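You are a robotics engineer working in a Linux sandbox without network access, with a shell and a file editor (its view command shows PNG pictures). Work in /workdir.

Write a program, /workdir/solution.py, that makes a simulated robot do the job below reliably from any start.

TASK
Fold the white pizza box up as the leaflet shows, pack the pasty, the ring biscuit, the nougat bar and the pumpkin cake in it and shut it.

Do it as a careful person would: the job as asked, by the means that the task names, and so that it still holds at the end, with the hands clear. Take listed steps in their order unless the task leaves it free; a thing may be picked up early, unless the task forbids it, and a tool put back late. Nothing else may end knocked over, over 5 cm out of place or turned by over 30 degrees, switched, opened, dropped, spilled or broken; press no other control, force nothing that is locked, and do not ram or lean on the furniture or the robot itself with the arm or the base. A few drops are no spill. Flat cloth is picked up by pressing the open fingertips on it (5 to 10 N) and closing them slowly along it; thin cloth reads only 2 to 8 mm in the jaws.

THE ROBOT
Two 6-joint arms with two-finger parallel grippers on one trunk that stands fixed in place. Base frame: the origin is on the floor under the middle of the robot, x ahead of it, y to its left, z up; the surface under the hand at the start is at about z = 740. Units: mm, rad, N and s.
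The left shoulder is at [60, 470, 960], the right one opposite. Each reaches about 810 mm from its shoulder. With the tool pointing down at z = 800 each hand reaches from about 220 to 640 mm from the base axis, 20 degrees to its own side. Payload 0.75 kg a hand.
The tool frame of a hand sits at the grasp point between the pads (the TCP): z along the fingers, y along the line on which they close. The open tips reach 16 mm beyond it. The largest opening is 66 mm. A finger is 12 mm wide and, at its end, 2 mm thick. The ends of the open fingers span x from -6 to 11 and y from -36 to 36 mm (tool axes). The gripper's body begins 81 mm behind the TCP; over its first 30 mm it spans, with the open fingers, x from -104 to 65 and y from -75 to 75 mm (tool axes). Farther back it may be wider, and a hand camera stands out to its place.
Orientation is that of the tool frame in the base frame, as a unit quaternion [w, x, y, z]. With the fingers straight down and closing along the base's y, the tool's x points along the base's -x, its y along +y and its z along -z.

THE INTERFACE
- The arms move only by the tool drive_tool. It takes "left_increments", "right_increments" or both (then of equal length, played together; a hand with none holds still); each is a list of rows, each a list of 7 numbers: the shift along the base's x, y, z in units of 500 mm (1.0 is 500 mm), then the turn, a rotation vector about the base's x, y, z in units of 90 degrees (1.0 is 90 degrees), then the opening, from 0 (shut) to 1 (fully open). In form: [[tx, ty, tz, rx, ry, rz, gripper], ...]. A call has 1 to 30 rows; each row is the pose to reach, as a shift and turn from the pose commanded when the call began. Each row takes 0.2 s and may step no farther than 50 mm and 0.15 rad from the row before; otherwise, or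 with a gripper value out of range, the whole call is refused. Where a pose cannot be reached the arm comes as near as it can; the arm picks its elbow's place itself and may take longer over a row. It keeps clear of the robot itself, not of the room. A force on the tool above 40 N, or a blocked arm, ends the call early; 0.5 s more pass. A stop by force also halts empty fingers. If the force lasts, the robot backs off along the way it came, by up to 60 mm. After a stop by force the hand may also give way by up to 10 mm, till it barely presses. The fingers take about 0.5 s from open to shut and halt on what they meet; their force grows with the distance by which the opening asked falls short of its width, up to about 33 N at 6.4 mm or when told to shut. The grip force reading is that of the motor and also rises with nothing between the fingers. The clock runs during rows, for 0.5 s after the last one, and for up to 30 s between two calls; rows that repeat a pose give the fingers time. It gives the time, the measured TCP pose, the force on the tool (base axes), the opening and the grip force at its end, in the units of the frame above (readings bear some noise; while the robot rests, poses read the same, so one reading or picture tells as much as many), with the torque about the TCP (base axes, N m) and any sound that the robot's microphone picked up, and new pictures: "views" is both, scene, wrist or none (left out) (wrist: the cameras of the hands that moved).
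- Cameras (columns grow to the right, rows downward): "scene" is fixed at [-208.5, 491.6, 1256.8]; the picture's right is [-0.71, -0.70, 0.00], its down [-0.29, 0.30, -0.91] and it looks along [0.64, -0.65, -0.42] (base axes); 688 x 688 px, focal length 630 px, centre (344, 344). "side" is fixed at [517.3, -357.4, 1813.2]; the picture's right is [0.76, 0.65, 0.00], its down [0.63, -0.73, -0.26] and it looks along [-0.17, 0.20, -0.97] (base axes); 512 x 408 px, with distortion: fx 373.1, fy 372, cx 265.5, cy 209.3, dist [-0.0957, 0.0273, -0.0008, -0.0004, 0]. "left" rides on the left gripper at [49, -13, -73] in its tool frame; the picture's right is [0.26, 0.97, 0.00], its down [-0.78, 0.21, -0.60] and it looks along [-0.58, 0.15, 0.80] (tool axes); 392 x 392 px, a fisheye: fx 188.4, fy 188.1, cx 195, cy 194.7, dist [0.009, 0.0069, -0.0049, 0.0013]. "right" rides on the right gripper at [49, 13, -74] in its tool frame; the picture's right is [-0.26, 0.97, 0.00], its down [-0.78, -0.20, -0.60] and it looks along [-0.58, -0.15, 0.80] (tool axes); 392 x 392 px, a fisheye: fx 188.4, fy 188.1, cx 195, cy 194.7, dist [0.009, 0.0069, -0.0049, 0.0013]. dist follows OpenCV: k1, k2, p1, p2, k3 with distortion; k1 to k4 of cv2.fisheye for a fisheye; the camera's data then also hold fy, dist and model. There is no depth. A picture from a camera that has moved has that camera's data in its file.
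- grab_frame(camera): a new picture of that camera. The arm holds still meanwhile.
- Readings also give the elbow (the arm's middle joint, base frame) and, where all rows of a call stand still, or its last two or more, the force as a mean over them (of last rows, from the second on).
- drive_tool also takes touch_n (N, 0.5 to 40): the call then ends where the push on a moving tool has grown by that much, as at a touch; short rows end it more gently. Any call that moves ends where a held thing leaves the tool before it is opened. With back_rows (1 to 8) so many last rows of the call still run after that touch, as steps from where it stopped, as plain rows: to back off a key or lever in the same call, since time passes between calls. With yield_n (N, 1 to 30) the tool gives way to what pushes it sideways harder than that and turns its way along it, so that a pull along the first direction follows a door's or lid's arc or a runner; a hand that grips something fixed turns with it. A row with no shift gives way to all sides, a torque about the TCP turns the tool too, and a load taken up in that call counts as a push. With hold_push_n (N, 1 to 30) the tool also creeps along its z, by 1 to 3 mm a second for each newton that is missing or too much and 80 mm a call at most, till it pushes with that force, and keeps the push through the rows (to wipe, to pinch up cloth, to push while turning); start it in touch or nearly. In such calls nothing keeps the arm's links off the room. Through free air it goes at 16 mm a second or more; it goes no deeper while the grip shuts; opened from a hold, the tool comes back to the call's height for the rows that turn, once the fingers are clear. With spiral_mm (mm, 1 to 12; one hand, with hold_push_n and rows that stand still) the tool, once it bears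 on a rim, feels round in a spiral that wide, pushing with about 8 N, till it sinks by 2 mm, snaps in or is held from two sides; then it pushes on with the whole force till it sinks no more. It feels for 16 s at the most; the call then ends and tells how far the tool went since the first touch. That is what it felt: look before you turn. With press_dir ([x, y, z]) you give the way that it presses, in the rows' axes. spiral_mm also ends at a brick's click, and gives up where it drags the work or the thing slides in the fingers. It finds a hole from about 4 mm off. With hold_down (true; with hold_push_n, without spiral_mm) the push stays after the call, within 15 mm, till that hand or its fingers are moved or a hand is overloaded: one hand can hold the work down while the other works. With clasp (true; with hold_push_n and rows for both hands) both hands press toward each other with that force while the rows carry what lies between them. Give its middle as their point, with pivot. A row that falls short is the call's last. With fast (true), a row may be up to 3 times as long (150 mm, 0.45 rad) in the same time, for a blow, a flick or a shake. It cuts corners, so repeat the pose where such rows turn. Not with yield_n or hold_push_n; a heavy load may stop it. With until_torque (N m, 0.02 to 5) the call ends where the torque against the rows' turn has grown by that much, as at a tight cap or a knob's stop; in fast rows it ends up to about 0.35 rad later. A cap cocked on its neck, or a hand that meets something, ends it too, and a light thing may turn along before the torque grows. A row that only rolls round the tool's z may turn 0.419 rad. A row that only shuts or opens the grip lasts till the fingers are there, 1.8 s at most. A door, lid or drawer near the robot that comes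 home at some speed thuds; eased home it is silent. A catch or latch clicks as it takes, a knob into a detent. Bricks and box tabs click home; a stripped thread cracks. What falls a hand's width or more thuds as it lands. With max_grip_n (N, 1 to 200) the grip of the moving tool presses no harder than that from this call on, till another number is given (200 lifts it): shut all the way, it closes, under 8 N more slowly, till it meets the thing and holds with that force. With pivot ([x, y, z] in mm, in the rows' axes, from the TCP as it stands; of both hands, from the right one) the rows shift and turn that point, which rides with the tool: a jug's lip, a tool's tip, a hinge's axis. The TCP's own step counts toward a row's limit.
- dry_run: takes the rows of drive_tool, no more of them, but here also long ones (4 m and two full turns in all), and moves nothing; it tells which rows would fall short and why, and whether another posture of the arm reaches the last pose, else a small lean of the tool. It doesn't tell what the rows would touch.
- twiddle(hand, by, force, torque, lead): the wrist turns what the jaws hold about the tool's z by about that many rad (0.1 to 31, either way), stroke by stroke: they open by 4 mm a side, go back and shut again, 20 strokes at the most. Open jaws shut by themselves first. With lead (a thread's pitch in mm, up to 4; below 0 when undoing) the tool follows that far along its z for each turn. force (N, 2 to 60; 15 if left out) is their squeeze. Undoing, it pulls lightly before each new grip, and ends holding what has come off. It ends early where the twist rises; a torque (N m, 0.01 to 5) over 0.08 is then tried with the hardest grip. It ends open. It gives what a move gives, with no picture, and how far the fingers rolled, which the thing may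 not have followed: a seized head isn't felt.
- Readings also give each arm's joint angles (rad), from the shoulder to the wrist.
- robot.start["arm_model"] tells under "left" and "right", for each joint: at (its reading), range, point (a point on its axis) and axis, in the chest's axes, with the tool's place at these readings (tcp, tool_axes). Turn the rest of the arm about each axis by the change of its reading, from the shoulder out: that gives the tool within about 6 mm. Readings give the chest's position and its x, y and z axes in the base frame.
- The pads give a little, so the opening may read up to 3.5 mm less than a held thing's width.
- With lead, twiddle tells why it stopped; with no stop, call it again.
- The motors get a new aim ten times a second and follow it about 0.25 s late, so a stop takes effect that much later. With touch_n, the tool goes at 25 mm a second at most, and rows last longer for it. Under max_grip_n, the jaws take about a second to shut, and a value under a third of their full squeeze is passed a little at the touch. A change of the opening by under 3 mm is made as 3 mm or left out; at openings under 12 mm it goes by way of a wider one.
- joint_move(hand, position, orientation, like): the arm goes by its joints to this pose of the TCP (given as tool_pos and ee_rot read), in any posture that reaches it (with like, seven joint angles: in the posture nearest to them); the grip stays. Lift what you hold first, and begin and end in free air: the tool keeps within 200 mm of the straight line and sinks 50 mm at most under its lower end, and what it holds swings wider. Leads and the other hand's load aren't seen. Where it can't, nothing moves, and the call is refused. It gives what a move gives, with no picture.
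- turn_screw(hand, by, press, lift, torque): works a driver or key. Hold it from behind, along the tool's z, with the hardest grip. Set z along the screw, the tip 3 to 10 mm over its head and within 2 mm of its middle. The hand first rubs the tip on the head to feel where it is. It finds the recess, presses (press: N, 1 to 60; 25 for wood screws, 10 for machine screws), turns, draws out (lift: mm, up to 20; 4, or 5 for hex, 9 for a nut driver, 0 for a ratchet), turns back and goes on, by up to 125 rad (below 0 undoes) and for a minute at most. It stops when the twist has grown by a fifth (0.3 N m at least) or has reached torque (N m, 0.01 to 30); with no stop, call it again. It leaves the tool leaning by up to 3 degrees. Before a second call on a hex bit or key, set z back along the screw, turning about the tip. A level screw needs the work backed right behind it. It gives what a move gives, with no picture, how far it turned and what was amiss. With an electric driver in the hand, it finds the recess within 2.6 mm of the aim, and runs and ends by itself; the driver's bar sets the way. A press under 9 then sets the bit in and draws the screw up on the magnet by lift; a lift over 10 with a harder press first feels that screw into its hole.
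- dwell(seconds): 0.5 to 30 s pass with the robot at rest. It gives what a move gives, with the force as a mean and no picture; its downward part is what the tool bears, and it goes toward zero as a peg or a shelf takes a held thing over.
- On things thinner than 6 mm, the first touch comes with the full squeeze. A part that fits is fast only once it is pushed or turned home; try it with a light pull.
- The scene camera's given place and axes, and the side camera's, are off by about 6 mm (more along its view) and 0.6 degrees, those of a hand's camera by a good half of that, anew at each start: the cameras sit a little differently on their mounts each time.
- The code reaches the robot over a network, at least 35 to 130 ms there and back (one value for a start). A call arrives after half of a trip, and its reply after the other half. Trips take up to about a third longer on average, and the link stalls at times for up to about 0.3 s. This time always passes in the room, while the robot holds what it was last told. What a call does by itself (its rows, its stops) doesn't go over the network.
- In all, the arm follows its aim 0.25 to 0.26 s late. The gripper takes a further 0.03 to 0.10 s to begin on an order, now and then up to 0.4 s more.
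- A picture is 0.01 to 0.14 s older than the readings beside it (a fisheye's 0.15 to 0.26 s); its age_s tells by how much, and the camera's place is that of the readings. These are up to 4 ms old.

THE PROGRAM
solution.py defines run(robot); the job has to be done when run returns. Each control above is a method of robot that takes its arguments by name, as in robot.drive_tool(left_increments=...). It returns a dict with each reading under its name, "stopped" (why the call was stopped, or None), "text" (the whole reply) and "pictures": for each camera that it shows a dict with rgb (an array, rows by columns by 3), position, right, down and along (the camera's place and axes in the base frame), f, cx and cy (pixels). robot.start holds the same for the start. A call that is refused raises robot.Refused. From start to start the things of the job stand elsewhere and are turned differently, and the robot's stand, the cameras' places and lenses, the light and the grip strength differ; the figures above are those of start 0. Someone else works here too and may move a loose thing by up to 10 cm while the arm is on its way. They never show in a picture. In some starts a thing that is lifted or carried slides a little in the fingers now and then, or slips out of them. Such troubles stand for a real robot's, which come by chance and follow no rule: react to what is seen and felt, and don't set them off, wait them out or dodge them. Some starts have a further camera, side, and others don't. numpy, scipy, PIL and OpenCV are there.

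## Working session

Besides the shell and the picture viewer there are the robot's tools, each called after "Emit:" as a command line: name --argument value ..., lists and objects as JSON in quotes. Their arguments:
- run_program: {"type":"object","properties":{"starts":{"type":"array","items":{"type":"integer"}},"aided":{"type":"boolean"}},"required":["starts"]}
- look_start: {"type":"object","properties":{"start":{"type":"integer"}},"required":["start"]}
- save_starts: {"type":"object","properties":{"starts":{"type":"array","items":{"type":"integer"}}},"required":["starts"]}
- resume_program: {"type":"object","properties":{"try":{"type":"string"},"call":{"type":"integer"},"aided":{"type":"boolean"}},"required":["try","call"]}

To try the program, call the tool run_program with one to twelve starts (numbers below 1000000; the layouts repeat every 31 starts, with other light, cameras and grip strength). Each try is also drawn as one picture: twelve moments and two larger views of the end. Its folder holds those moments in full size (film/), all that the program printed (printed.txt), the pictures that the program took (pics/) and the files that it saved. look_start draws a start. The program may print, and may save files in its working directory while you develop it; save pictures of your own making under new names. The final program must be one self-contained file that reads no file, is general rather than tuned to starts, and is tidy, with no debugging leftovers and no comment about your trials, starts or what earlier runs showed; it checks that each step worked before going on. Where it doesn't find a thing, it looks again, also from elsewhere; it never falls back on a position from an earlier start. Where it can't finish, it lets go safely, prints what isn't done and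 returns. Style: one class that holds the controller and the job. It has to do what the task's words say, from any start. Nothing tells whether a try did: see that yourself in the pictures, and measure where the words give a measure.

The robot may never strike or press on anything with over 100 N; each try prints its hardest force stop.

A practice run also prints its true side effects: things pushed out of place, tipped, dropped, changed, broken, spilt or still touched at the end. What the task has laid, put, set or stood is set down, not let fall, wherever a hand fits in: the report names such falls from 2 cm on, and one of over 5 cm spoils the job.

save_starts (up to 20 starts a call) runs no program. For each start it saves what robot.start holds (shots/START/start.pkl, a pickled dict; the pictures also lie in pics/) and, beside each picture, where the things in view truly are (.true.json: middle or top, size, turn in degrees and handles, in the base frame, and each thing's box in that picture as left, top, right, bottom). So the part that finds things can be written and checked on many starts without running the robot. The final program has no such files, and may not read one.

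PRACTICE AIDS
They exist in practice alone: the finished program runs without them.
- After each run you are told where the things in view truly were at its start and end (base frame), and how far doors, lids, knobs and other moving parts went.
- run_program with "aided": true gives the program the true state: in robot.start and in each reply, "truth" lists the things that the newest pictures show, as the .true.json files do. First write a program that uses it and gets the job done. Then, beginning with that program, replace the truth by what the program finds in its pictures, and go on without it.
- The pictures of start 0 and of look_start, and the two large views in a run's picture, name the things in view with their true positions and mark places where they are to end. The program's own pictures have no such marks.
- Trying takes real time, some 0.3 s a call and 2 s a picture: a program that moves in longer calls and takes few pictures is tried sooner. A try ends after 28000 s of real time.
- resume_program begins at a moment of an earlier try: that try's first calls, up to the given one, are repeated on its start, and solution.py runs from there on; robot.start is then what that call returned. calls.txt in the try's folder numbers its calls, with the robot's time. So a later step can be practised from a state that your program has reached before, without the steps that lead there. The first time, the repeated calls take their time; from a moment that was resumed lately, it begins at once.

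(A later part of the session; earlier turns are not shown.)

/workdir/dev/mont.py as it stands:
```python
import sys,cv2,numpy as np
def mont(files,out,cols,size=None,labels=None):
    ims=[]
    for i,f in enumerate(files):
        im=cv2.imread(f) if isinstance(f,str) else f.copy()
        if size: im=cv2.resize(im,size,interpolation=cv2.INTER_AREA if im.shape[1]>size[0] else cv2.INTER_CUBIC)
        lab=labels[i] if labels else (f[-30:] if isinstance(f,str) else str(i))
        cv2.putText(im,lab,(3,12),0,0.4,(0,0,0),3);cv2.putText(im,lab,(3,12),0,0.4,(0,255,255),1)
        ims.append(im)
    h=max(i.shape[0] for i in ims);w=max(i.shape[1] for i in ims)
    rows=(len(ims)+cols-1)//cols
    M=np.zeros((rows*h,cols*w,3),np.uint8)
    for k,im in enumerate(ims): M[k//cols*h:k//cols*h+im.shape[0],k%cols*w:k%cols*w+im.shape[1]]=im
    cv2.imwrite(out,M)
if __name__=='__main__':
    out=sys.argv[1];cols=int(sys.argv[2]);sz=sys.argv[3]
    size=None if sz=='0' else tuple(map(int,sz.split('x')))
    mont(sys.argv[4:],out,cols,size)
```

View /workdir/dev/m1.png

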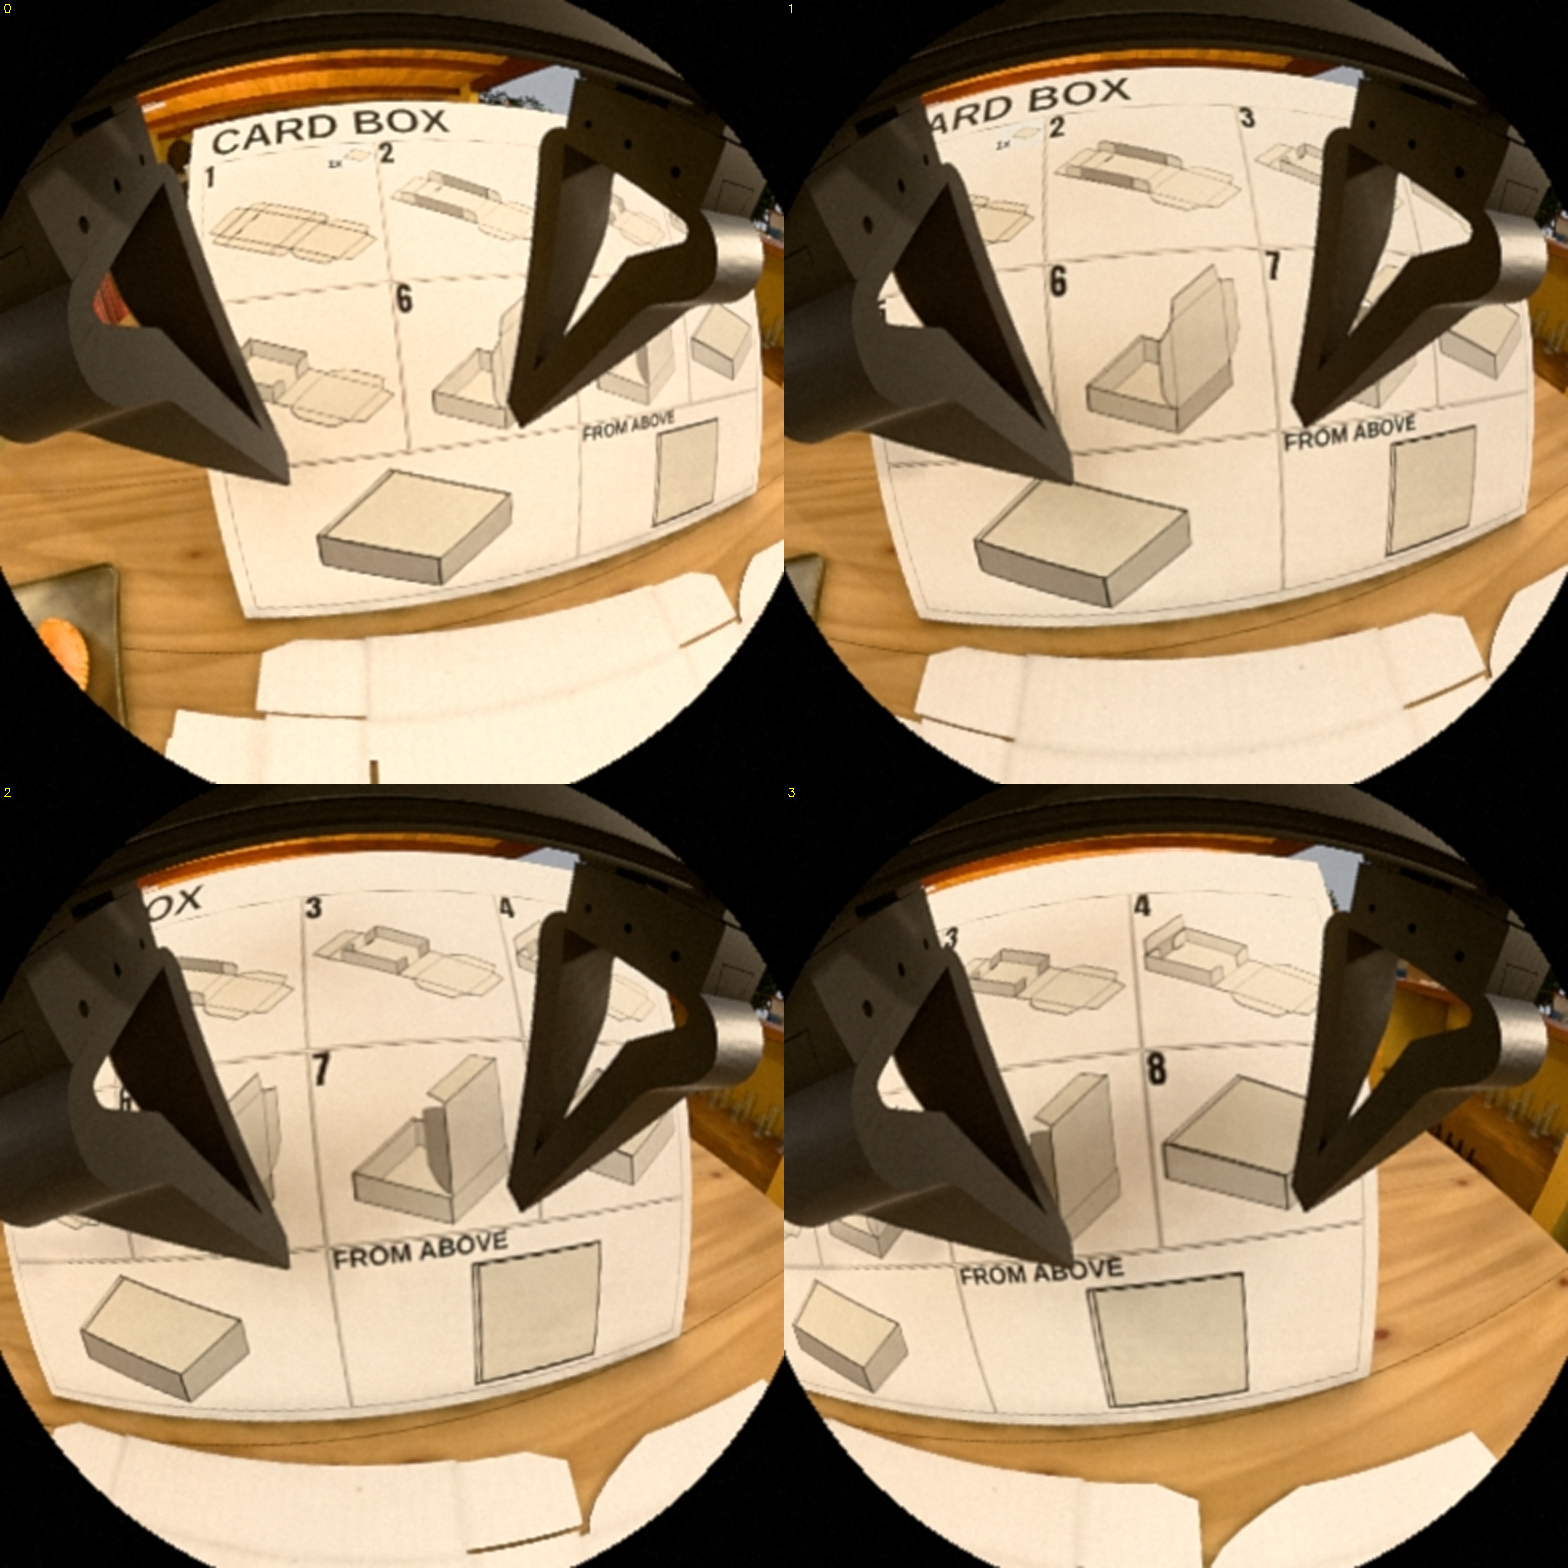

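View /workdir/dev/m2.png

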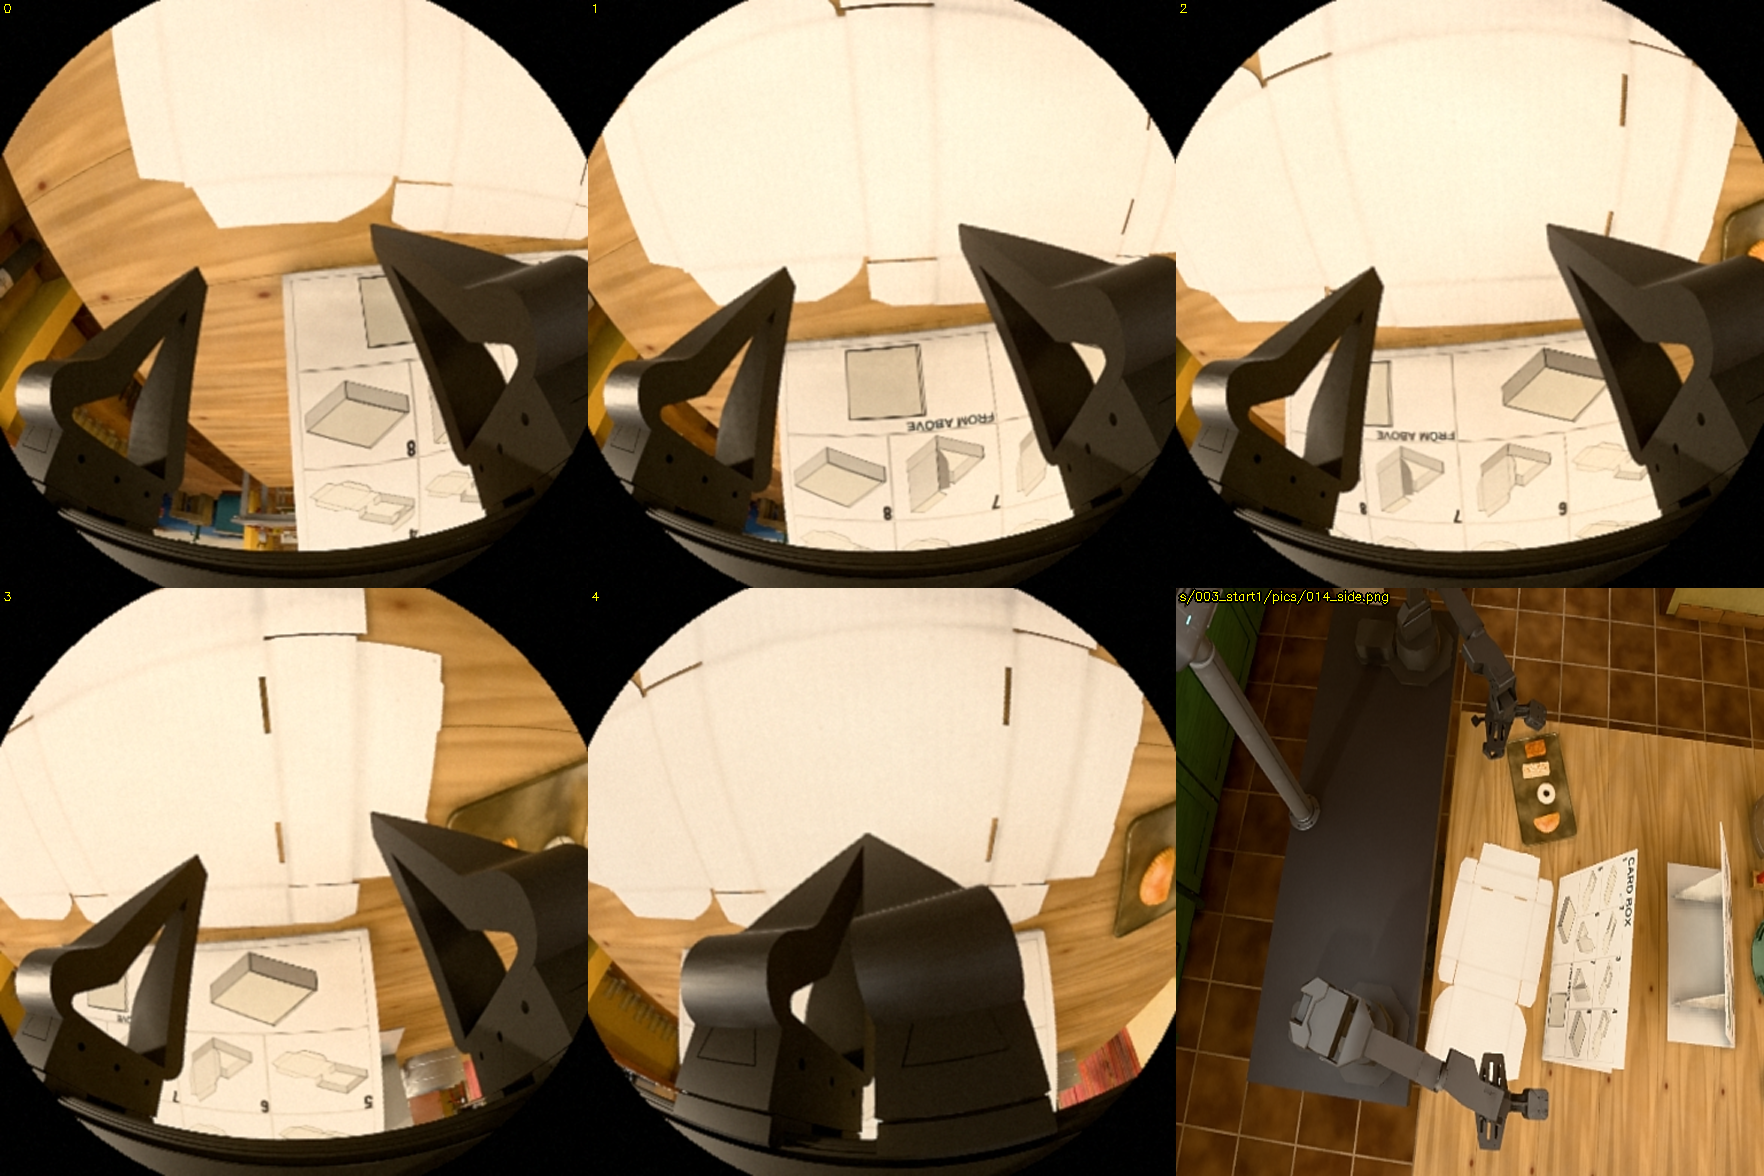

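```bash
cd /workdir; cat > dev/geo.py <<'E'
import json,pickle,glob,numpy as np,re,ast
from collections import defaultdict
D=defaultdict(list)
def add(T):
    b=T['white pizza box']; c=np.array(b['centre'][:2])
    # yaw from pivots
    if 'white pizza box front wall' in T and 'white pizza box back wall' in T:
        d=np.array(T['white pizza box front wall']['centre'][:2])-T['white pizza box back wall']['centre'][:2]
        a=np.arctan2(d[1],d[0])-np.pi/2
    else: a=np.radians(b['yaw']-180)
    R=np.array([[np.cos(a),np.sin(a)],[-np.sin(a),np.cos(a)]])
    for n,t in T.items():
        if n.startswith('white pizza box '):
            for k in('centre','pivot','top'):
                if k in t: D[n[16:],k].append(R@(np.array(t[k][:2])-c))
            if 'handles' in t: D[n[16:],'h'].append(R@(np.array(t['handles'][0][:2])-c))
for s in range(31):
    T={}
    for f in glob.glob(f'shots/{s}/pics/*.true.json'):
        for t in json.load(open(f))['things']: T[t['name']]=t
    add(T)
T={}
for l in open('runs/003_start1/printed.txt'):
    if l.startswith("{'name"):
        t=ast.literal_eval(l);T[t['name']]=t
add(T)
for k in sorted(D): print(k,len(D[k]),np.round(np.mean(D[k],0),1),np.round(np.std(D[k],0),1))
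E
python3 dev/geo.py
cat > dev/cam.py <<'E'
import numpy as np,cv2,json
def load(path):
    d=json.load(open(path[:-4]+'.json')); d['rgb']=cv2.imread(path)[:,:,::-1].copy()
    for k in('position','right','down','along'): d[k]=np.array(d[k],float)
    return d
def proj(c,P):
    R=np.array([c['right'],c['down'],c['along']]); X=(np.asarray(P,float)-c['position'])@R.T
    m=c.get('model'); fy=c.get('fy',c['f'])
    if m=='fisheye':
        r=np.hypot(X[...,0],X[...,1])+1e-9; t=np.arctan2(r,X[...,2]); k=c['dist']; t2=t*t
        s=t*(1+t2*(k[0]+t2*(k[1]+t2*(k[2]+t2*k[3]))))/r; x,y=X[...,0]*s,X[...,1]*s
    else:
        x,y=X[...,0]/X[...,2],X[...,1]/X[...,2]
        if m:
            k1,k2,p1,p2,k3=c['dist']; r2=x*x+y*y; s=1+r2*(k1+r2*(k2+r2*k3))
            x,y=x*s+2*p1*x*y+p2*(r2+2*x*x),y*s+p1*(r2+2*y*y)+2*p2*x*y
    return np.stack([c['f']*x+c['cx'],fy*y+c['cy']],-1)
E
python3 - <<'E'
import sys; sys.path.insert(0,'dev')
from cam import *
a=np.radians(172.2-180); U=np.array([np.cos(a),np.sin(a),0]);V=np.array([-np.sin(a),np.cos(a),0]);C=np.array([369,-197,742.])
out=[]
for f in ['000_scene','014_side','000_right']:
    c=load(f'runs/003_start1/pics/{f}.png')
    s=2.5
    v,u=np.meshgrid(np.arange(230,-400,-1/s),np.arange(165,-165,-1/s))
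    px=proj(c,C+u[...,None]*U+v[...,None]*V).astype(np.float32)
    im=cv2.remap(c['rgb'][:,:,::-1],px[...,0],px[...,1],cv2.INTER_CUBIC)
    for vv in range(200,-400,-50):
        for uu in range(-150,151,50): cv2.circle(im,(int((230-vv)*s),int((165-uu)*s)),2,(255,0,0),-1)
    out.append(im)
cv2.imwrite('dev/m1.png',np.vstack(out[:1]+out[2:]))
E
```

```text
('back wall', 'centre') 30 [   0.  -120.8] [0.3 0.3]
('back wall', 'pivot') 30 [  0.1 -95.5] [0.4 0.4]
('front wall', 'centre') 32 [  0.  121.2] [0.3 0.3]
('front wall', 'pivot') 32 [-0.  95.7] [0.4 0.4]
('inner wall', 'centre') 32 [  0.  176.9] [0.5 0.4]
('inner wall', 'h') 32 [ -0.  193.8] [0.5 0.4]
('inner wall', 'pivot') 32 [ -0. 152.] [0.5 0.4]
('inside', 'top') 32 [ 0.1 -1.4] [0.4 0.5]
('left back ear', 'centre') 14 [ 116.4 -120.1] [0.5 0.4]
('left back ear', 'h') 14 [ 106.2 -141.2] [0.5 0.4]
('left back ear', 'pivot') 14 [117.2 -92.6] [0.4 0.4]
('left front ear', 'centre') 30 [116.3 122.1] [0.4 0.4]
('left front ear', 'h') 30 [106.1 144.9] [0.5 0.4]
('left front ear', 'pivot') 30 [117.1  93. ] [0.4 0.3]
('left lid wing', 'centre') 1 [ 107.9 -241.6] [0. 0.]
('left lid wing', 'h') 1 [ 122.6 -252.7] [0. 0.]
('left lid wing', 'pivot') 1 [  87.1 -237.3] [0. 0.]
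('left side', 'centre') 31 [1.167e+02 1.000e-01] [0.4 0.4]
('left side', 'pivot') 31 [91.4  0.2] [0.3 0.4]
('lid', 'centre') 1 [   0.3 -237.2] [0. 0.]
('lid', 'pivot') 1 [-1.000e-01 -1.464e+02] [0. 0.]
('lid flap', 'centre') 1 [   0.7 -350.2] [0. 0.]
('lid flap', 'h') 1 [   0.5 -363.3] [0. 0.]
('lid flap', 'pivot') 1 [-2.000e-01 -3.291e+02] [0. 0.]
('right back ear', 'centre') 25 [-116.2 -120.5] [0.5 0.6]
('right back ear', 'h') 25 [-112.  -141.3] [0.5 0.5]
('right back ear', 'pivot') 25 [-117.   -92.7] [0.5 0.5]
('right front ear', 'centre') 32 [-116.4  122. ] [0.4 0.6]
('right front ear', 'h') 32 [-112.1  144.7] [0.4 0.5]
('right front ear', 'pivot') 32 [-117.1   92.7] [0.4 0.5]
('right lid wing', 'centre') 3 [-107.2 -241.6] [0.3 0.2]
('right lid wing', 'h') 3 [-121.8 -253.1] [0.1 0.2]
('right lid wing', 'pivot') 3 [ -87.1 -238.2] [0.2 0.4]
('right side', 'centre') 31 [-116.6   -0. ] [0.4 0.5]
('right side', 'pivot') 31 [-91.2   0. ] [0.4 0.4]
('wall top', 'centre') 32 [-1.000e-01  1.492e+02] [0.4 0.4]
('wall top', 'pivot') 32 [ -0.  146.2] [0.5 0.3]
```

View /workdir/dev/m1.png

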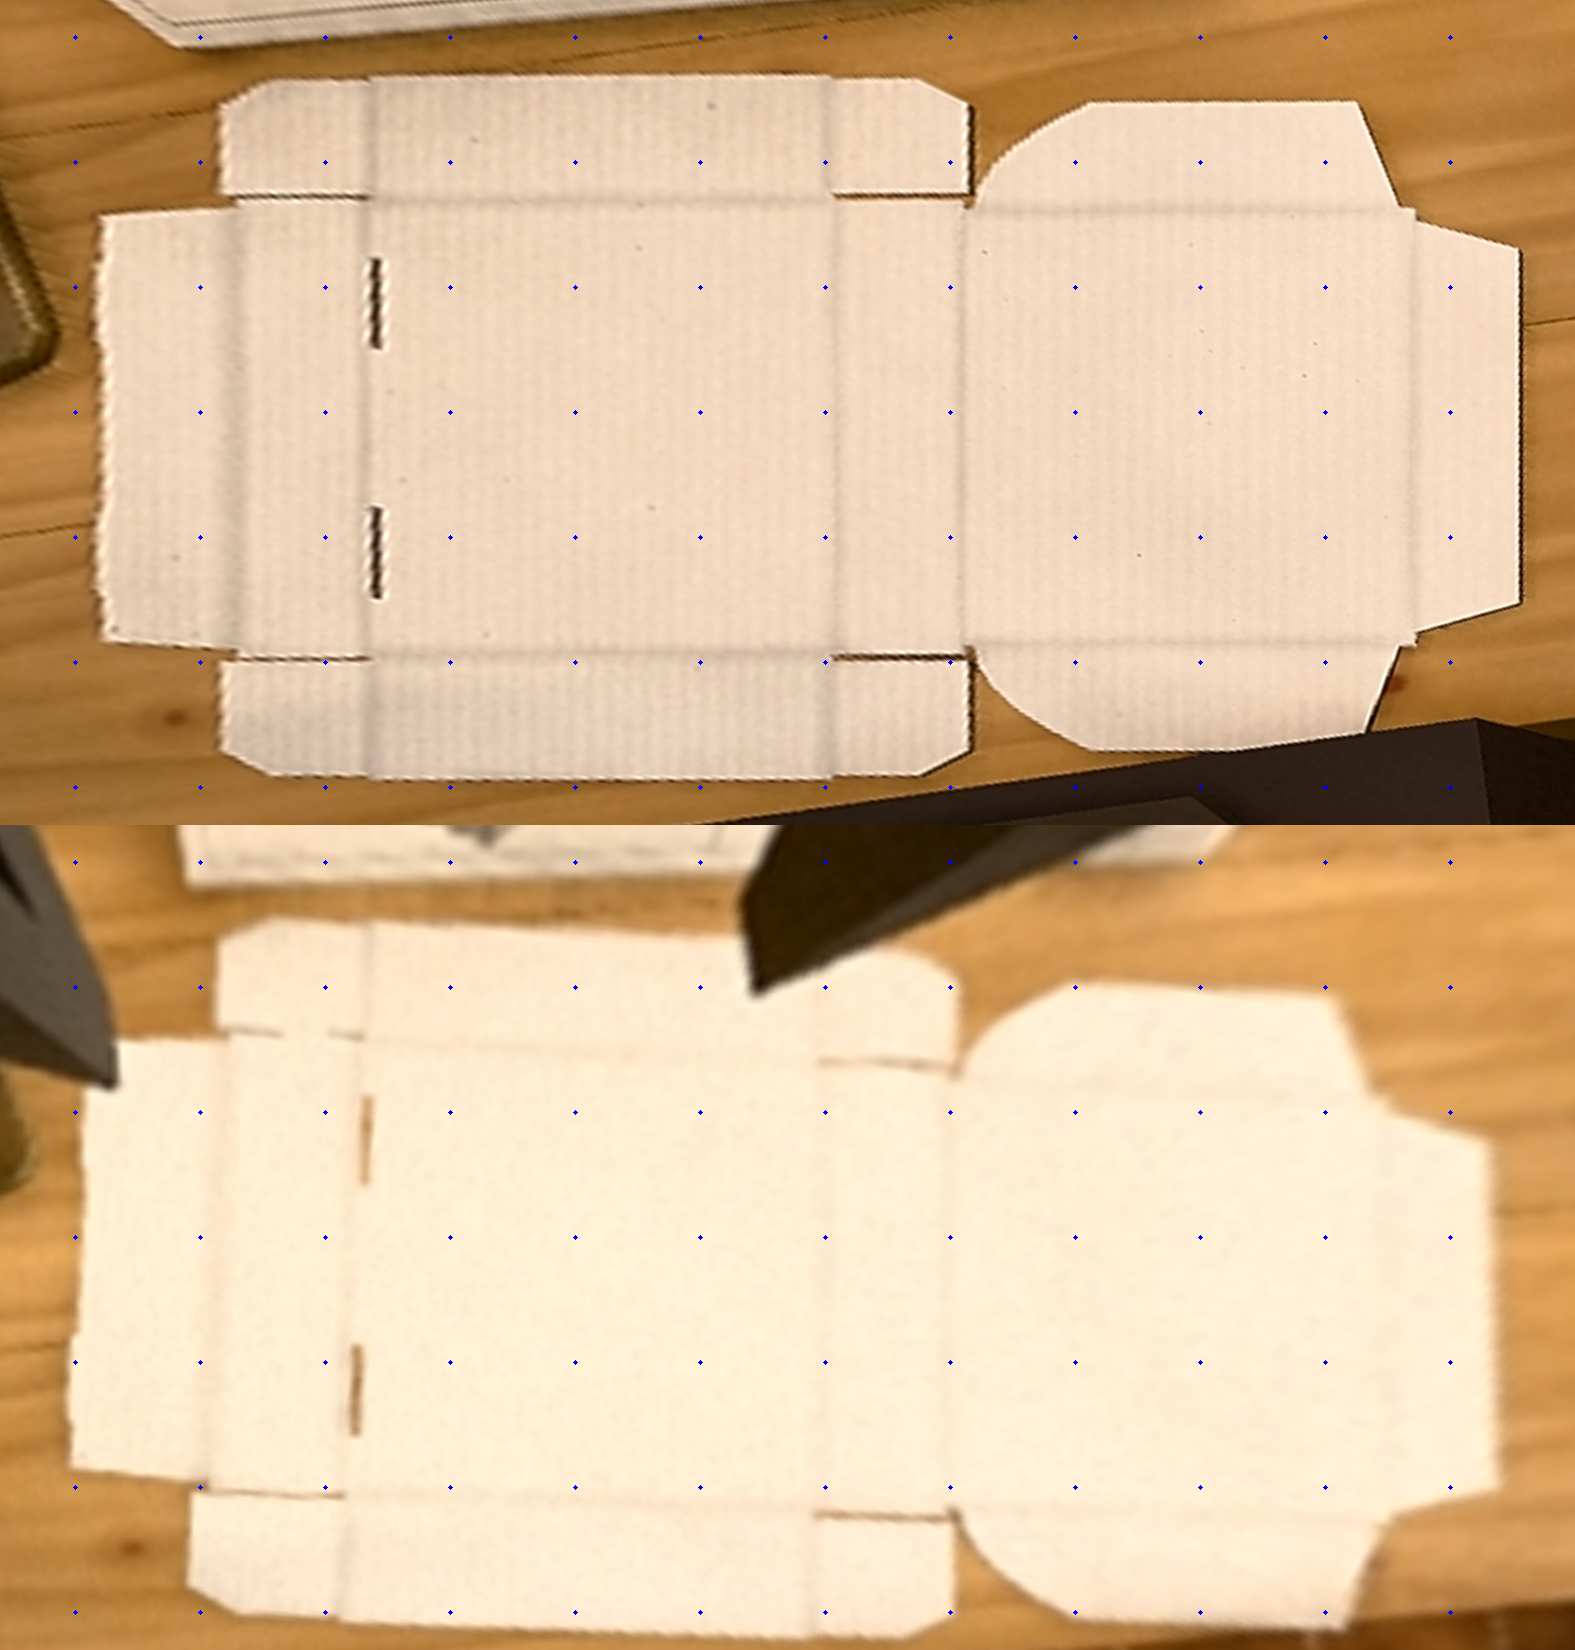

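```bash
cd /workdir
cat > dev/kin.py <<'E'
import pickle,numpy as np
from scipy.spatial.transform import Rotation as Rot
from scipy.optimize import least_squares
def q2R(q): return Rot.from_quat([q[1],q[2],q[3],q[0]]).as_matrix()
def rx(a): c,s=np.cos(a),np.sin(a); return np.array([[1,0,0],[0,c,-s],[0,s,c]])
def ry(a): c,s=np.cos(a),np.sin(a); return np.array([[c,0,s],[0,1,0],[-s,0,c]])
def rz(a): c,s=np.cos(a),np.sin(a); return np.array([[c,-s,0],[s,c,0],[0,0,1]])
for s in (0,1,2):
  st=pickle.load(open(f'shots/{s}/start.pkl','rb'))
  for h,sg in(('left',-1),('right',1)):
    m=st['arm_model'][h]; q=np.array(m['at']); P=np.array(m['point']);A=np.array(m['axis'])
    R1=rz(sg*q[0]);R2=R1@ry(q[1]);R3=R2@ry(q[3]); R4=R3@rx(sg*q[4]); R5=R4@ry(q[5]); R6=R5@rx(sg*q[6])
    print(h,q,np.round(R2.T@(P[3]-P[1]),2),np.round(R3.T@(P[5]-P[3]),2),np.round(R5.T@(m['tcp']-P[5]),2),np.round(R3.T@A[4],3),np.round(R5.T@A[6],3),np.round(R6.T@np.array(m['tool_axes']).T,3).tolist(), np.round(np.array(m['tcp'])+[0,0,960]-st[h+'_tool_pos'],1))
E
python3 dev/kin.py
```

```text
left [8.99720e-01 2.66340e-01 0.00000e+00 1.23308e+00 5.20000e-04 1.65510e+00
 8.97800e-01] [ 59.53  -0.   299.94] [-0.0000e+00 -1.0000e-02  3.0006e+02] [-2.0000e-02 -0.0000e+00  1.9972e+02] [-0. -0. -1.] [-0.     0.001 -1.   ] [[0.623, 0.782, -0.0], [-0.488, 0.388, -0.782], [-0.611, 0.487, 0.623]] [0.  0.2 0. ]
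right [7.61310e-01 3.46970e-01 0.00000e+00 1.40639e+00 7.00000e-04 1.40202e+00
 7.59570e-01] [ 5.9540e+01 -1.0000e-02  3.0003e+02] [5.0000e-02 3.0000e-02 2.9994e+02] [-6.0000e-02  1.0000e-01  1.9972e+02] [ 0. -0.  1.] [-0.     0.001  1.   ] [[0.725, -0.689, -0.001], [0.5, 0.525, 0.689], [-0.474, -0.5, 0.725]] [-0.2 -0.1  0. ]
left [8.94130e-01 2.40160e-01 1.70000e-04 1.47602e+00 1.05000e-03 1.43763e+00
 8.92560e-01] [5.9530e+01 2.0000e-02 2.9997e+02] [ 3.0000e-02 -3.0000e-02  3.0007e+02] [ 3.0000e-02 -2.3000e-01  1.9972e+02] [-0.  0. -1.] [-0.     0.001 -1.   ] [[0.628, 0.779, -0.0], [-0.488, 0.393, -0.779], [-0.606, 0.489, 0.627]] [-0.1 -0.2 -0.1]
right [0.92537 0.38694 0.      1.18386 0.00209 1.58458 0.92328] [ 5.9550e+01 -2.0000e-02  3.0006e+02] [-0.0000e+00  2.0000e-02  2.9992e+02] [-9.0000e-02  3.7000e-01  1.9972e+02] [-0.  0.  1.] [-0.     0.002  1.   ] [[0.604, -0.797, -0.001], [0.48, 0.363, 0.798], [-0.636, -0.483, 0.602]] [0.2 0.1 0. ]
left [6.91320e-01 6.12600e-02 0.00000e+00 1.51721e+00 3.50000e-04 1.57586e+00
 6.89060e-01] [ 5.9510e+01 -2.0000e-02  3.0001e+02] [-0.0000e+00  1.0000e-01  3.0003e+02] [-5.0000e-02 -1.2000e-01  1.9972e+02] [-0. -0. -1.] [-0.  0. -1.] [[0.772, 0.636, -0.001], [-0.491, 0.595, -0.636], [-0.404, 0.491, 0.772]] [-0.1 -0.1  0.2]
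right [9.45790e-01 4.97240e-01 0.00000e+00 9.33230e-01 1.70000e-04 1.72526e+00
 9.43350e-01] [ 5.9560e+01 -4.0000e-02  3.0005e+02] [-4.0000e-02  1.0000e-02  3.0001e+02] [-2.0000e-02 -5.0000e-02  1.9982e+02] [-0. -0.  1.] [-0.  0.  1.] [[0.587, -0.81, -0.001], [0.476, 0.344, 0.809], [-0.655, -0.475, 0.588]] [-0.1  0.   0.1]
```

```bash
cd /workdir; cat > dev/base.py <<'E'
import numpy as np, cv2
from scipy.spatial.transform import Rotation as Rot
from scipy.optimize import least_squares
from scipy.ndimage import map_coordinates
np.set_printoptions(precision=2,suppress=True,linewidth=200)
TABLE=740.
SIGN={'left':-1,'right':1}
SHOULDER={'left':np.array([60,470,960.]),'right':np.array([60,-470,960.])}
RANGE=np.array([[-3.054,3.054],[-1.815,1.2217],[0.035,3.106],[-3.054,3.054],[-1.832,2.199],[-3.054,3.054]])
def rx(a): c,s=np.cos(a),np.sin(a); return np.array([[1,0,0],[0,c,-s],[0,s,c]])
def ry(a): c,s=np.cos(a),np.sin(a); return np.array([[c,0,s],[0,1,0],[-s,0,c]])
def rz(a): c,s=np.cos(a),np.sin(a); return np.array([[c,-s,0],[s,c,0],[0,0,1]])
def rexp(v): return cv2.Rodrigues(np.asarray(v,float))[0]
def rlog(R): return Rot.from_matrix(R).as_rotvec()
def q2R(q): return Rot.from_quat([q[1],q[2],q[3],q[0]]).as_matrix()
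def pose(R=np.eye(3),p=(0,0,0)):
    T=np.eye(4);T[:3,:3]=R;T[:3,3]=p;return T
def inv(T): return pose(T[:3,:3].T,-T[:3,:3].T@T[:3,3])
def app(T,P): return np.asarray(P,float)@T[:3,:3].T+T[:3,3]
def unit(v): v=np.asarray(v,float); return v/np.linalg.norm(v,axis=-1,keepdims=True)
def blend(A,B,s): return pose(rexp(rlog(B[:3,:3]@A[:3,:3].T)*s)@A[:3,:3],A[:3,3]+(B[:3,3]-A[:3,3])*s)
DOWN=np.diag([-1.,1,-1])
rad=np.radians; deg=np.degrees
def fk(h,q,full=False):
    s=SIGN[h];R1=rz(s*q[0]);R2=R1@ry(q[1]);R3=R2@ry(q[2]);R4=R3@rz(s*q[3]);R5=R4@ry(q[4]);R6=R5@rz(s*q[5])
    e=SHOULDER[h]+R2@[59.55,0,300];w=e+R3[:,2]*300;T=pose(R6,w+R5[:,2]*199.7)
    if full:
        return T,np.array([SHOULDER[h],SHOULDER[h],e,w,w,w]),np.array([s*R1[:,2],R1[:,1],R1[:,1],s*R3[:,2],R4[:,1],s*R5[:,2]])
    return T
def jac(h,q):
    T,P,A=fk(h,q,True); return np.vstack([np.cross(A,T[:3,3]-P).T,A.T])
def ik(h,T):
    s=SIGN[h];w=T[:3,3]-T[:3,2]*199.7-SHOULDER[h];a=np.arctan2(w[1],w[0]);r=np.hypot(w[0],w[1]);d=np.linalg.norm(w)
    L=np.hypot(59.55,300);off=np.arctan2(59.55,300)
    if d>=L+300: return None
    q2=np.arctan2(r,w[2])-np.arccos((L*L+d*d-9e4)/(2*L*d))-off
    q3=np.pi-np.arccos((L*L+9e4-d*d)/(600*L))+off
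    M=(rz(a)@ry(q2+q3)).T@T[:3,:3]
    return np.array([s*a,q2,q3,s*np.arctan2(M[1,2],M[0,2]),np.arccos(np.clip(M[2,2],-1,1)),s*np.arctan2(M[2,1],-M[2,0])])
# ---------------- cameras
def campose(c): return pose(np.array([c['right'],c['down'],c['along']],float).T,c['position'])
def ortho(T):
    u,_,v=np.linalg.svd(T[:3,:3]); return pose(u@v,T[:3,3])
def pix(c,X):
    m=c.get('model'); fy=c.get('fy',c['f'])
    if m=='fisheye':
        r=np.hypot(X[...,0],X[...,1])+1e-9; t=np.minimum(np.arctan2(r,X[...,2]),1.5); k=c['dist']; t2=t*t
        s=t*(1+t2*(k[0]+t2*(k[1]+t2*(k[2]+t2*k[3]))))/r; x,y=X[...,0]*s,X[...,1]*s
    else:
        z=np.maximum(X[...,2],1.);x,y=X[...,0]/z,X[...,1]/z
        if m:
            k1,k2,p1,p2,k3=c['dist']; r2=np.minimum(x*x+y*y,1.5); s=1+r2*(k1+r2*(k2+r2*k3))
            x,y=x*s+2*p1*x*y+p2*(r2+2*x*x),y*s+p1*(r2+2*y*y)+2*p2*x*y
    return np.stack([c['f']*x+c['cx'],fy*y+c['cy']],-1)
def rays(c,px):
    px=np.asarray(px,float);x=(px[...,0]-c['cx'])/c['f'];y=(px[...,1]-c['cy'])/c.get('fy',c['f'])
    if c.get('model')=='fisheye':
        r=np.hypot(x,y)+1e-9;t=r.copy();k=c['dist']
        for _ in range(6): t2=t*t;t=r/(1+t2*(k[0]+t2*(k[1]+t2*(k[2]+t2*k[3]))))
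        return np.stack([x/r*np.sin(t),y/r*np.sin(t),np.cos(t)],-1)
    X=np.stack([x,y,np.ones_like(x)],-1)
    if c.get('model'):
        for _ in range(8): X[...,:2]+=(px-pix(c,X))/c['f']
    return unit(X)
# ---------------- box
def _mir(P): return [(-u,v) for u,v in P][::-1]
SU,FV,H=91.3,95.6,50.8
_side=[(SU,-92.8),(142.1,-92.8),(142.1,92.8),(SU,92.8)]
_fear=[(94,92.8),(140.6,92.8),(140.6,132.5),(129.5,153.2),(94,153.2)]
_bear=[(94,-92.8),(94,-149.2),(129.5,-149.2),(140.6,-128.5),(140.6,-92.8)]
_wing=[(87.1,-151),(87.1,-322.5),(131,-305),(131,-197.4),(124.5,-183.5),(115,-169.5),(103,-157.5)]
PANELS={ # name: parent, hinge point, hinge axis, outline (ccw seen from above when flat)
 'base':(None,(0,0),(1,0),[(-SU,-FV),(SU,-FV),(SU,FV),(-SU,FV)]),
 'left side':('base',(SU,0),(0,-1),_side),
 'right side':('base',(-SU,0),(0,1),_mir(_side)),
 'left front ear':('left side',(117,92.8),(1,0),_fear),
 'right front ear':('right side',(-117,92.8),(1,0),_mir(_fear)),
 'left back ear':('left side',(117,-92.8),(-1,0),_bear),
 'right back ear':('right side',(-117,-92.8),(-1,0),_mir(_bear)),
 'front wall':('base',(0,FV),(1,0),[(-92.3,FV),(92.3,FV),(92.3,146.3),(-92.3,146.3)]),
 'wall top':('front wall',(0,146.3),(1,0),[(-89.4,146.3),(89.4,146.3),(89.4,152),(-89.4,152)]),
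 'inner wall':('wall top',(0,152),(1,0),[(-89.4,152),(89.4,152),(85.8,201.8),(-85.8,201.8)]),
 'back wall':('base',(0,-FV),(-1,0),[(-92.3,-146.3),(92.3,-146.3),(92.3,-FV),(-92.3,-FV)]),
 'lid':('back wall',(0,-146.3),(-1,0),[(-87.1,-329),(87.1,-329),(87.1,-146.3),(-87.1,-146.3)]),
 'left lid wing':('lid',(87.1,-237),(0,-1),_wing),
 'right lid wing':('lid',(-87.1,-237),(0,1),_mir(_wing)),
 'lid flap':('lid',(0,-329),(-1,0),[(-71.6,-371),(71.6,-371),(83,-329),(-83,-329)]),
}
NAMES=list(PANELS)
def panel_poses(ang):
    out={'base':np.eye(4)}
    for n,(par,p,a,_) in PANELS.items():
        if par:
            R=rexp(np.array([a[0],a[1],0.])*rad(ang.get(n,0.)));p=np.array([p[0],p[1],1.])
            out[n]=out[par]@pose(R,p-R@p)
    return out
def draw(c,Tcb,ang,scale=2,im=None,col=(255,0,0)):
    if im is None: im=cv2.resize(np.ascontiguousarray(c['rgb'][:,:,::-1]),None,fx=scale,fy=scale,interpolation=cv2.INTER_CUBIC)
    PP=panel_poses(ang)
    for n in NAMES:
        P=np.array(PANELS[n][3],float);Q=np.vstack([np.linspace(P[i],P[(i+1)%len(P)],12) for i in range(len(P))])
        X=app(Tcb@PP[n],np.c_[Q,np.full(len(Q),1.)])
        cv2.polylines(im,[np.int32(((pix(c,X)+.5)*scale-.5)*8)],True,col,1,cv2.LINE_AA,3)
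    return im
def inside(poly,Q,m=0.):
    P=np.array(poly,float);d=unit(np.roll(P,-1,0)-P);n=np.c_[d[:,1],-d[:,0]]
    return ((Q[:,None,:]-P)*n).sum(-1).max(1)<m
def outline(step=5.):
    pts=[];nrm=[]
    for n in NAMES:
        P=np.array(PANELS[n][3],float)
        for a,b in zip(P,np.roll(P,-1,0)):
            L=np.linalg.norm(b-a);k=max(int(L/step),1);d=(b-a)/L
            for s in (np.arange(k)+.5)/k: pts.append(a+(b-a)*s);nrm.append([d[1],-d[0]])
    pts=np.array(pts);nrm=np.array(nrm);ok=np.ones(len(pts),bool)
    for n in NAMES:
        for k in(1,5,9): ok&=~inside(PANELS[n][3],pts+k*nrm,.5)
    return pts[ok],nrm[ok]
OUT,OUTN=outline()
def sample(im,px): return map_coordinates(im,[px[...,1],px[...,0]],order=1,mode='nearest')
def infield(c,px,m=6):
    h,w=c['rgb'].shape[:2];ok=(px[...,0]>m)&(px[...,0]<w-1-m)&(px[...,1]>m)&(px[...,1]<h-1-m)
    if c.get('model')=='fisheye': ok&=np.hypot(px[...,0]-c['cx'],px[...,1]-c['cy'])<205-m
    return ok
def fit_flat(c,Tcb,ranges=(14,8,4,3),sig=(15,.08),verbose=False,pts=None):
    """refine camera<-box pose on the flat blank's outline"""
    im=c['rgb'].astype(np.float32);B=cv2.GaussianBlur(im[:,:,2],(0,0),.7);Rd=cv2.GaussianBlur(im[:,:,0],(0,0),.7)
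    O,N=(OUT,OUTN) if pts is None else pts
    T0=Tcb.copy();x=np.zeros(6)
    def TT(x): return pose(rexp(x[3:]),x[:3])@T0
    for rg in ranges:
        T=TT(x);eye=inv(T)[:3,3];facing=((eye[:2]-O)*N).sum(1)>0
        P=np.c_[O,np.full(len(O),1.7)];px=pix(c,app(T,P));pt=pix(c,app(T,P+np.c_[-N[:,1],N[:,0],0*N[:,0]]))-px;pn=pix(c,app(T,P+np.c_[N,0*N[:,0]]))-px
        n=unit(np.c_[pt[:,1],-pt[:,0]]);n*=np.sign((n*pn).sum(1))[:,None]
        s=np.arange(-rg-3,rg+3.01,.5);L=px[:,None]+n[:,None]*s[None,:,None];b=sample(B,L);r=sample(Rd,L)
        g=(b[:,:-4]-b[:,4:]);g[:,:4]=0;g[:,-4:]=0
        ok_=(r[:,8:]>.45*r[:,:-8])
        g[:,2:-2]*=ok_
        k=np.argmax(g*(1-.3*np.abs(s[2:-2])/rg),1);i=np.arange(len(k));k=np.clip(k,4,g.shape[1]-5)
        gg=(b[:,:-4]-b[:,4:]);w=np.stack([np.maximum(gg[i,k+j]-.4*gg[i,k],0) for j in range(-3,4)],1)
        off=s[k+2]+(w*np.arange(-3,4)*.5).sum(1)/(w.sum(1)+1e-6)
        tgt=px+n*off[:,None];ok=(g[i,k]>20)&infield(c,tgt)
        if ok.sum()<10: return None,0,0
        def res(x): return np.r_[((pix(c,app(TT(x),P[ok]))-tgt[ok])*n[ok]).sum(1),x[:3]/sig[0]*.5,x[3:]/sig[1]*.5]
        sol=least_squares(res,x,loss='cauchy',f_scale=max(rg/6,.5),x_scale=[1,1,1,.005,.005,.005]);x=sol.x
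    e=sol.fun[:-6];good=np.abs(e)<1
    if verbose: return TT(x),good.sum(),np.std(e[good]),(np.where(ok)[0],e,np.linalg.norm(pn,axis=1)[ok],facing[ok])
    return TT(x),good.sum(),np.std(e[good])
def load(path):
    import json
    d=json.load(open(path[:-4]+'.json')); d['rgb']=cv2.imread(path)[:,:,::-1].copy()
    for k in('position','right','down','along'): d[k]=np.array(d[k],float)
    return d
def true_box(T):
    b=T['white pizza box'];a=rad(b['yaw']-180)
    if 'white pizza box inner wall' in T and abs(T['white pizza box inner wall']['centre'][2]-741)<1 and 'white pizza box back wall' in T:
        d=np.array(T['white pizza box inner wall']['pivot'][:2])-T['white pizza box back wall']['pivot'][:2];a=np.arctan2(d[1],d[0])-np.pi/2
    return pose(rz(a),[b['centre'][0],b['centre'][1],TABLE])
E
cat > dev/t1.py <<'E'
import sys; sys.path.insert(0,'dev')
from base import *
from mont import mont
import json,glob,pickle
ims=[];allr=[]
for s in range(0,24):
    T={}
    for f in glob.glob(f'shots/{s}/pics/*.true.json'):
        for t in json.load(open(f))['things']: T[t['name']]=t
    st=pickle.load(open(f'shots/{s}/start.pkl','rb'))
    B=true_box(T); c=st['pictures']['right']; C=ortho(campose(c))
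    F,n,e,v=fit_flat(c,inv(C)@B,(22,14,8,4,3),verbose=True); allr.append(v)
    Ct=B@inv(F); Tr=pose(q2R(st['right_ee_rot']),st['right_tool_pos']); Tt=Ct@inv(C)@Tr
    print(s,n,round(e,2),'tcp err',Tt[:3,3]-Tr[:3,3],'rot',deg(rlog(Tt[:3,:3]@Tr[:3,:3].T)),Tr[:3,3], (inv(Tr)@C)[:3,3])
    ims.append(draw(c,F,{},1))
mont(ims[:12],'dev/m1.png',4)
r=[[] for _ in OUT]
for i,e,sc,f in allr:
    for a,b,c_ in zip(i,e,sc):
        if abs(b)<1.5:r[a].append(-b/c_)
print([(int(OUT[i][0]),int(OUT[i][1]),round(float(np.median(x)),1)) for i,x in enumerate(r) if len(x)>4 and i%4==0])
E
python3 dev/t1.py
```

```text
0 146 0.17 tcp err [ 3.08  4.39 -4.81] rot [-0.57 -2.19  0.31] [ 386.1 -159.2  967.7] [ 48.2   12.5  -74.62]
1 299 0.21 tcp err [-4.05  8.03 -3.49] rot [-1.33 -2.97  2.42] [ 339.6  -97.9 1015.7] [ 48.07  12.8  -74.52]
2 277 0.24 tcp err [ 4.34 -2.04 -4.32] rot [-1.54 -0.75 -0.29] [ 346.7  -72.9 1037.4] [ 48.87  12.45 -74.44]
3 254 0.23 tcp err [ 1.5  -3.64 -1.88] rot [-2.43  0.47  5.13] [ 386.3 -293.9  973.2] [ 48.52  12.2  -74.66]
4 248 0.26 tcp err [-0.7   5.39 -1.19] rot [-1.52 -2.12  4.93] [ 425.  -263.7  982. ] [ 48.07  12.95 -74.6 ]
5 281 0.25 tcp err [-0.01  4.42 -1.71] rot [ 0.78 -2.42  1.83] [ 354.3 -222.1 1056.7] [ 48.33  13.31 -74.73]
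6 273 0.24 tcp err [3.3  6.72 0.78] rot [-1.17 -4.37  5.58] [ 288.1  -34.  1073.1] [ 48.32  13.5  -74.58]
7 255 0.32 tcp err [-5.01  9.33  3.51] rot [ 2.61 -0.98 -5.62] [ 314.8 -162.1 1034.9] [ 49.07  12.5  -74.21]
8 222 0.24 tcp err [-5.21  4.35  2.43] rot [-1.77 -2.08  3.19] [ 342.   -90.7 1021. ] [ 48.57  13.15 -74.35]
9 215 0.25 tcp err [-3.06  0.27 -0.85] rot [ 3.2   3.75 -4.58] [341.1 -94.8 994.3] [ 48.62  12.46 -74.43]
10 262 0.21 tcp err [ 0.18  2.7  -3.72] rot [ 0.77 -1.04 -1.71] [ 341.8  -92.5 1030.7] [ 48.75  12.8  -74.57]
11 259 0.22 tcp err [ 0.64  2.51 -0.49] rot [-0.15 -0.03  4.18] [ 373.9 -187.7 1019.5] [ 49.07  12.55 -74.49]
12 286 0.28 tcp err [0.02 4.79 2.61] rot [-1.47 -1.96  1.5 ] [ 358.2 -215.6 1010.3] [ 48.3   12.4  -74.62]
13 241 0.2 tcp err [-2.79  2.95 -4.07] rot [2.76 1.22 0.99] [ 340.5  -97.1 1028.4] [ 49.17  12.65 -74.24]
14 283 0.26 tcp err [-0.72 -2.37  2.2 ] rot [-3.63 -0.37 -1.04] [ 368.6 -196.1  981.3] [ 47.95  12.8  -74.53]
15 237 0.27 tcp err [ 0.71  0.91 -5.55] rot [-2.13 -0.8   1.19] [ 385.4 -161.1  972.3] [ 48.3   12.64 -74.65]
16 224 0.28 tcp err [-1.17 -7.3   0.99] rot [ 0.79  3.39 -1.27] [351.8 -42.6 993.2] [ 49.12  13.36 -74.14]
17 272 0.25 tcp err [-3.04  4.58  5.42] rot [ 1.45 -2.27 -0.37] [ 270.6 -104.2 1071.5] [ 49.27  12.55 -74.64]
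18 221 0.22 tcp err [ 0.58  2.02 -3.71] rot [ 0.92 -2.29 -1.07] [ 385.4 -162.   966.4] [ 48.07  13.4  -74.83]
19 268 0.23 tcp err [ 2.79  1.99 -5.7 ] rot [-0.15 -0.56  2.34] [ 311.5 -168.9 1047.3] [ 48.57  12.2  -74.71]
20 285 0.28 tcp err [-8.8  10.23 -1.95] rot [ 2.6  -3.25 -2.19] [ 284.7  -54.  1074.1] [ 48.6   13.21 -74.38]
21 264 0.18 tcp err [  2.51   1.88 -12.07] rot [ 0.06 -1.11  0.34] [ 358.3 -216.4 1050. ] [ 49.17  13.3  -74.32]
22 287 0.26 tcp err [-1.03  0.45  2.2 ] rot [-0.01 -2.92 -0.2 ] [ 337.1 -109.  1050.8] [ 49.17  13.25 -74.64]
23 156 0.44 tcp err [ 30.17  14.79 -43.14] rot [ 0.58  2.9  -3.24] [ 282.7  -64.8 1060.3] [ 49.1   12.56 -74.33]
[(142, -90, -0.3), (142, -70, -0.1), (142, -50, -0.2), (142, -30, -0.3), (142, -10, -0.2), (142, 10, -0.1), (142, 30, 0.1), (142, 50, 0.0), (142, 70, -0.2), (142, 90, -0.4), (-142, 75, 0.0), (-142, 55, -0.0), (-142, 35, -0.1), (-142, 15, -0.1), (-142, -5, -0.1), (-142, -25, -0.1), (-142, -45, -0.1), (-142, -65, -0.1), (-142, -85, -0.1), (140, 106, -0.2), (140, 129, -0.2), (130, 150, 0.3), (111, 153, 0.3), (-96, 153, 0.1), (-116, 153, 0.1), (-133, 145, 0.4), (-140, 123, -0.2), (-140, 101, -0.1), (116, -149, 0.7), (133, -141, 0.7), (140, -120, -0.2), (140, -100, -0.3), (-140, -105, -0.1), (-140, -125, -0.3), (-130, -146, 0.2), (-111, -149, -0.3), (88, 165, -0.1), (86, 187, 0.1), (78, 201, -0.2), (58, 201, 2.2), (37, 201, 2.0), (17, 201, -0.2), (-2, 201, -0.2), (-22, 201, -0.2), (-42, 201, 2.1), (-63, 201, 2.0), (-83, 201, -0.5), (-87, 182, 0.4), (-88, 160, 0.2), (87, -326, 0.1), (99, -317, 1.0), (118, -309, 1.1), (131, -297, -0.4), (131, -276, -0.3), (131, -256, -0.4), (131, -235, -0.3), (131, -215, -0.4), (129, -195, -1.4), (119, -176, -1.2), (105, -159, -0.7), (-113, -167, -0.1), (-125, -185, -1.0), (-131, -205, -0.2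), (-131, -225, -0.2), (-131, -246, -0.3), (-131, -266, -0.3), (-131, -287, -0.3), (-128, -305, -0.3), (-109, -313, 0.5), (-89, -321, 1.2), (-58, -371, -0.1), (-38, -371, -0.0), (-17, -371, -0.0), (2, -371, 0.2), (23, -371, 0.3), (43, -371, 0.6), (63, -371, 0.4), (75, -357, -0.4), (80, -336, -0.5), (-79, -342, 0.1), (-73, -363, -0.0)]
```

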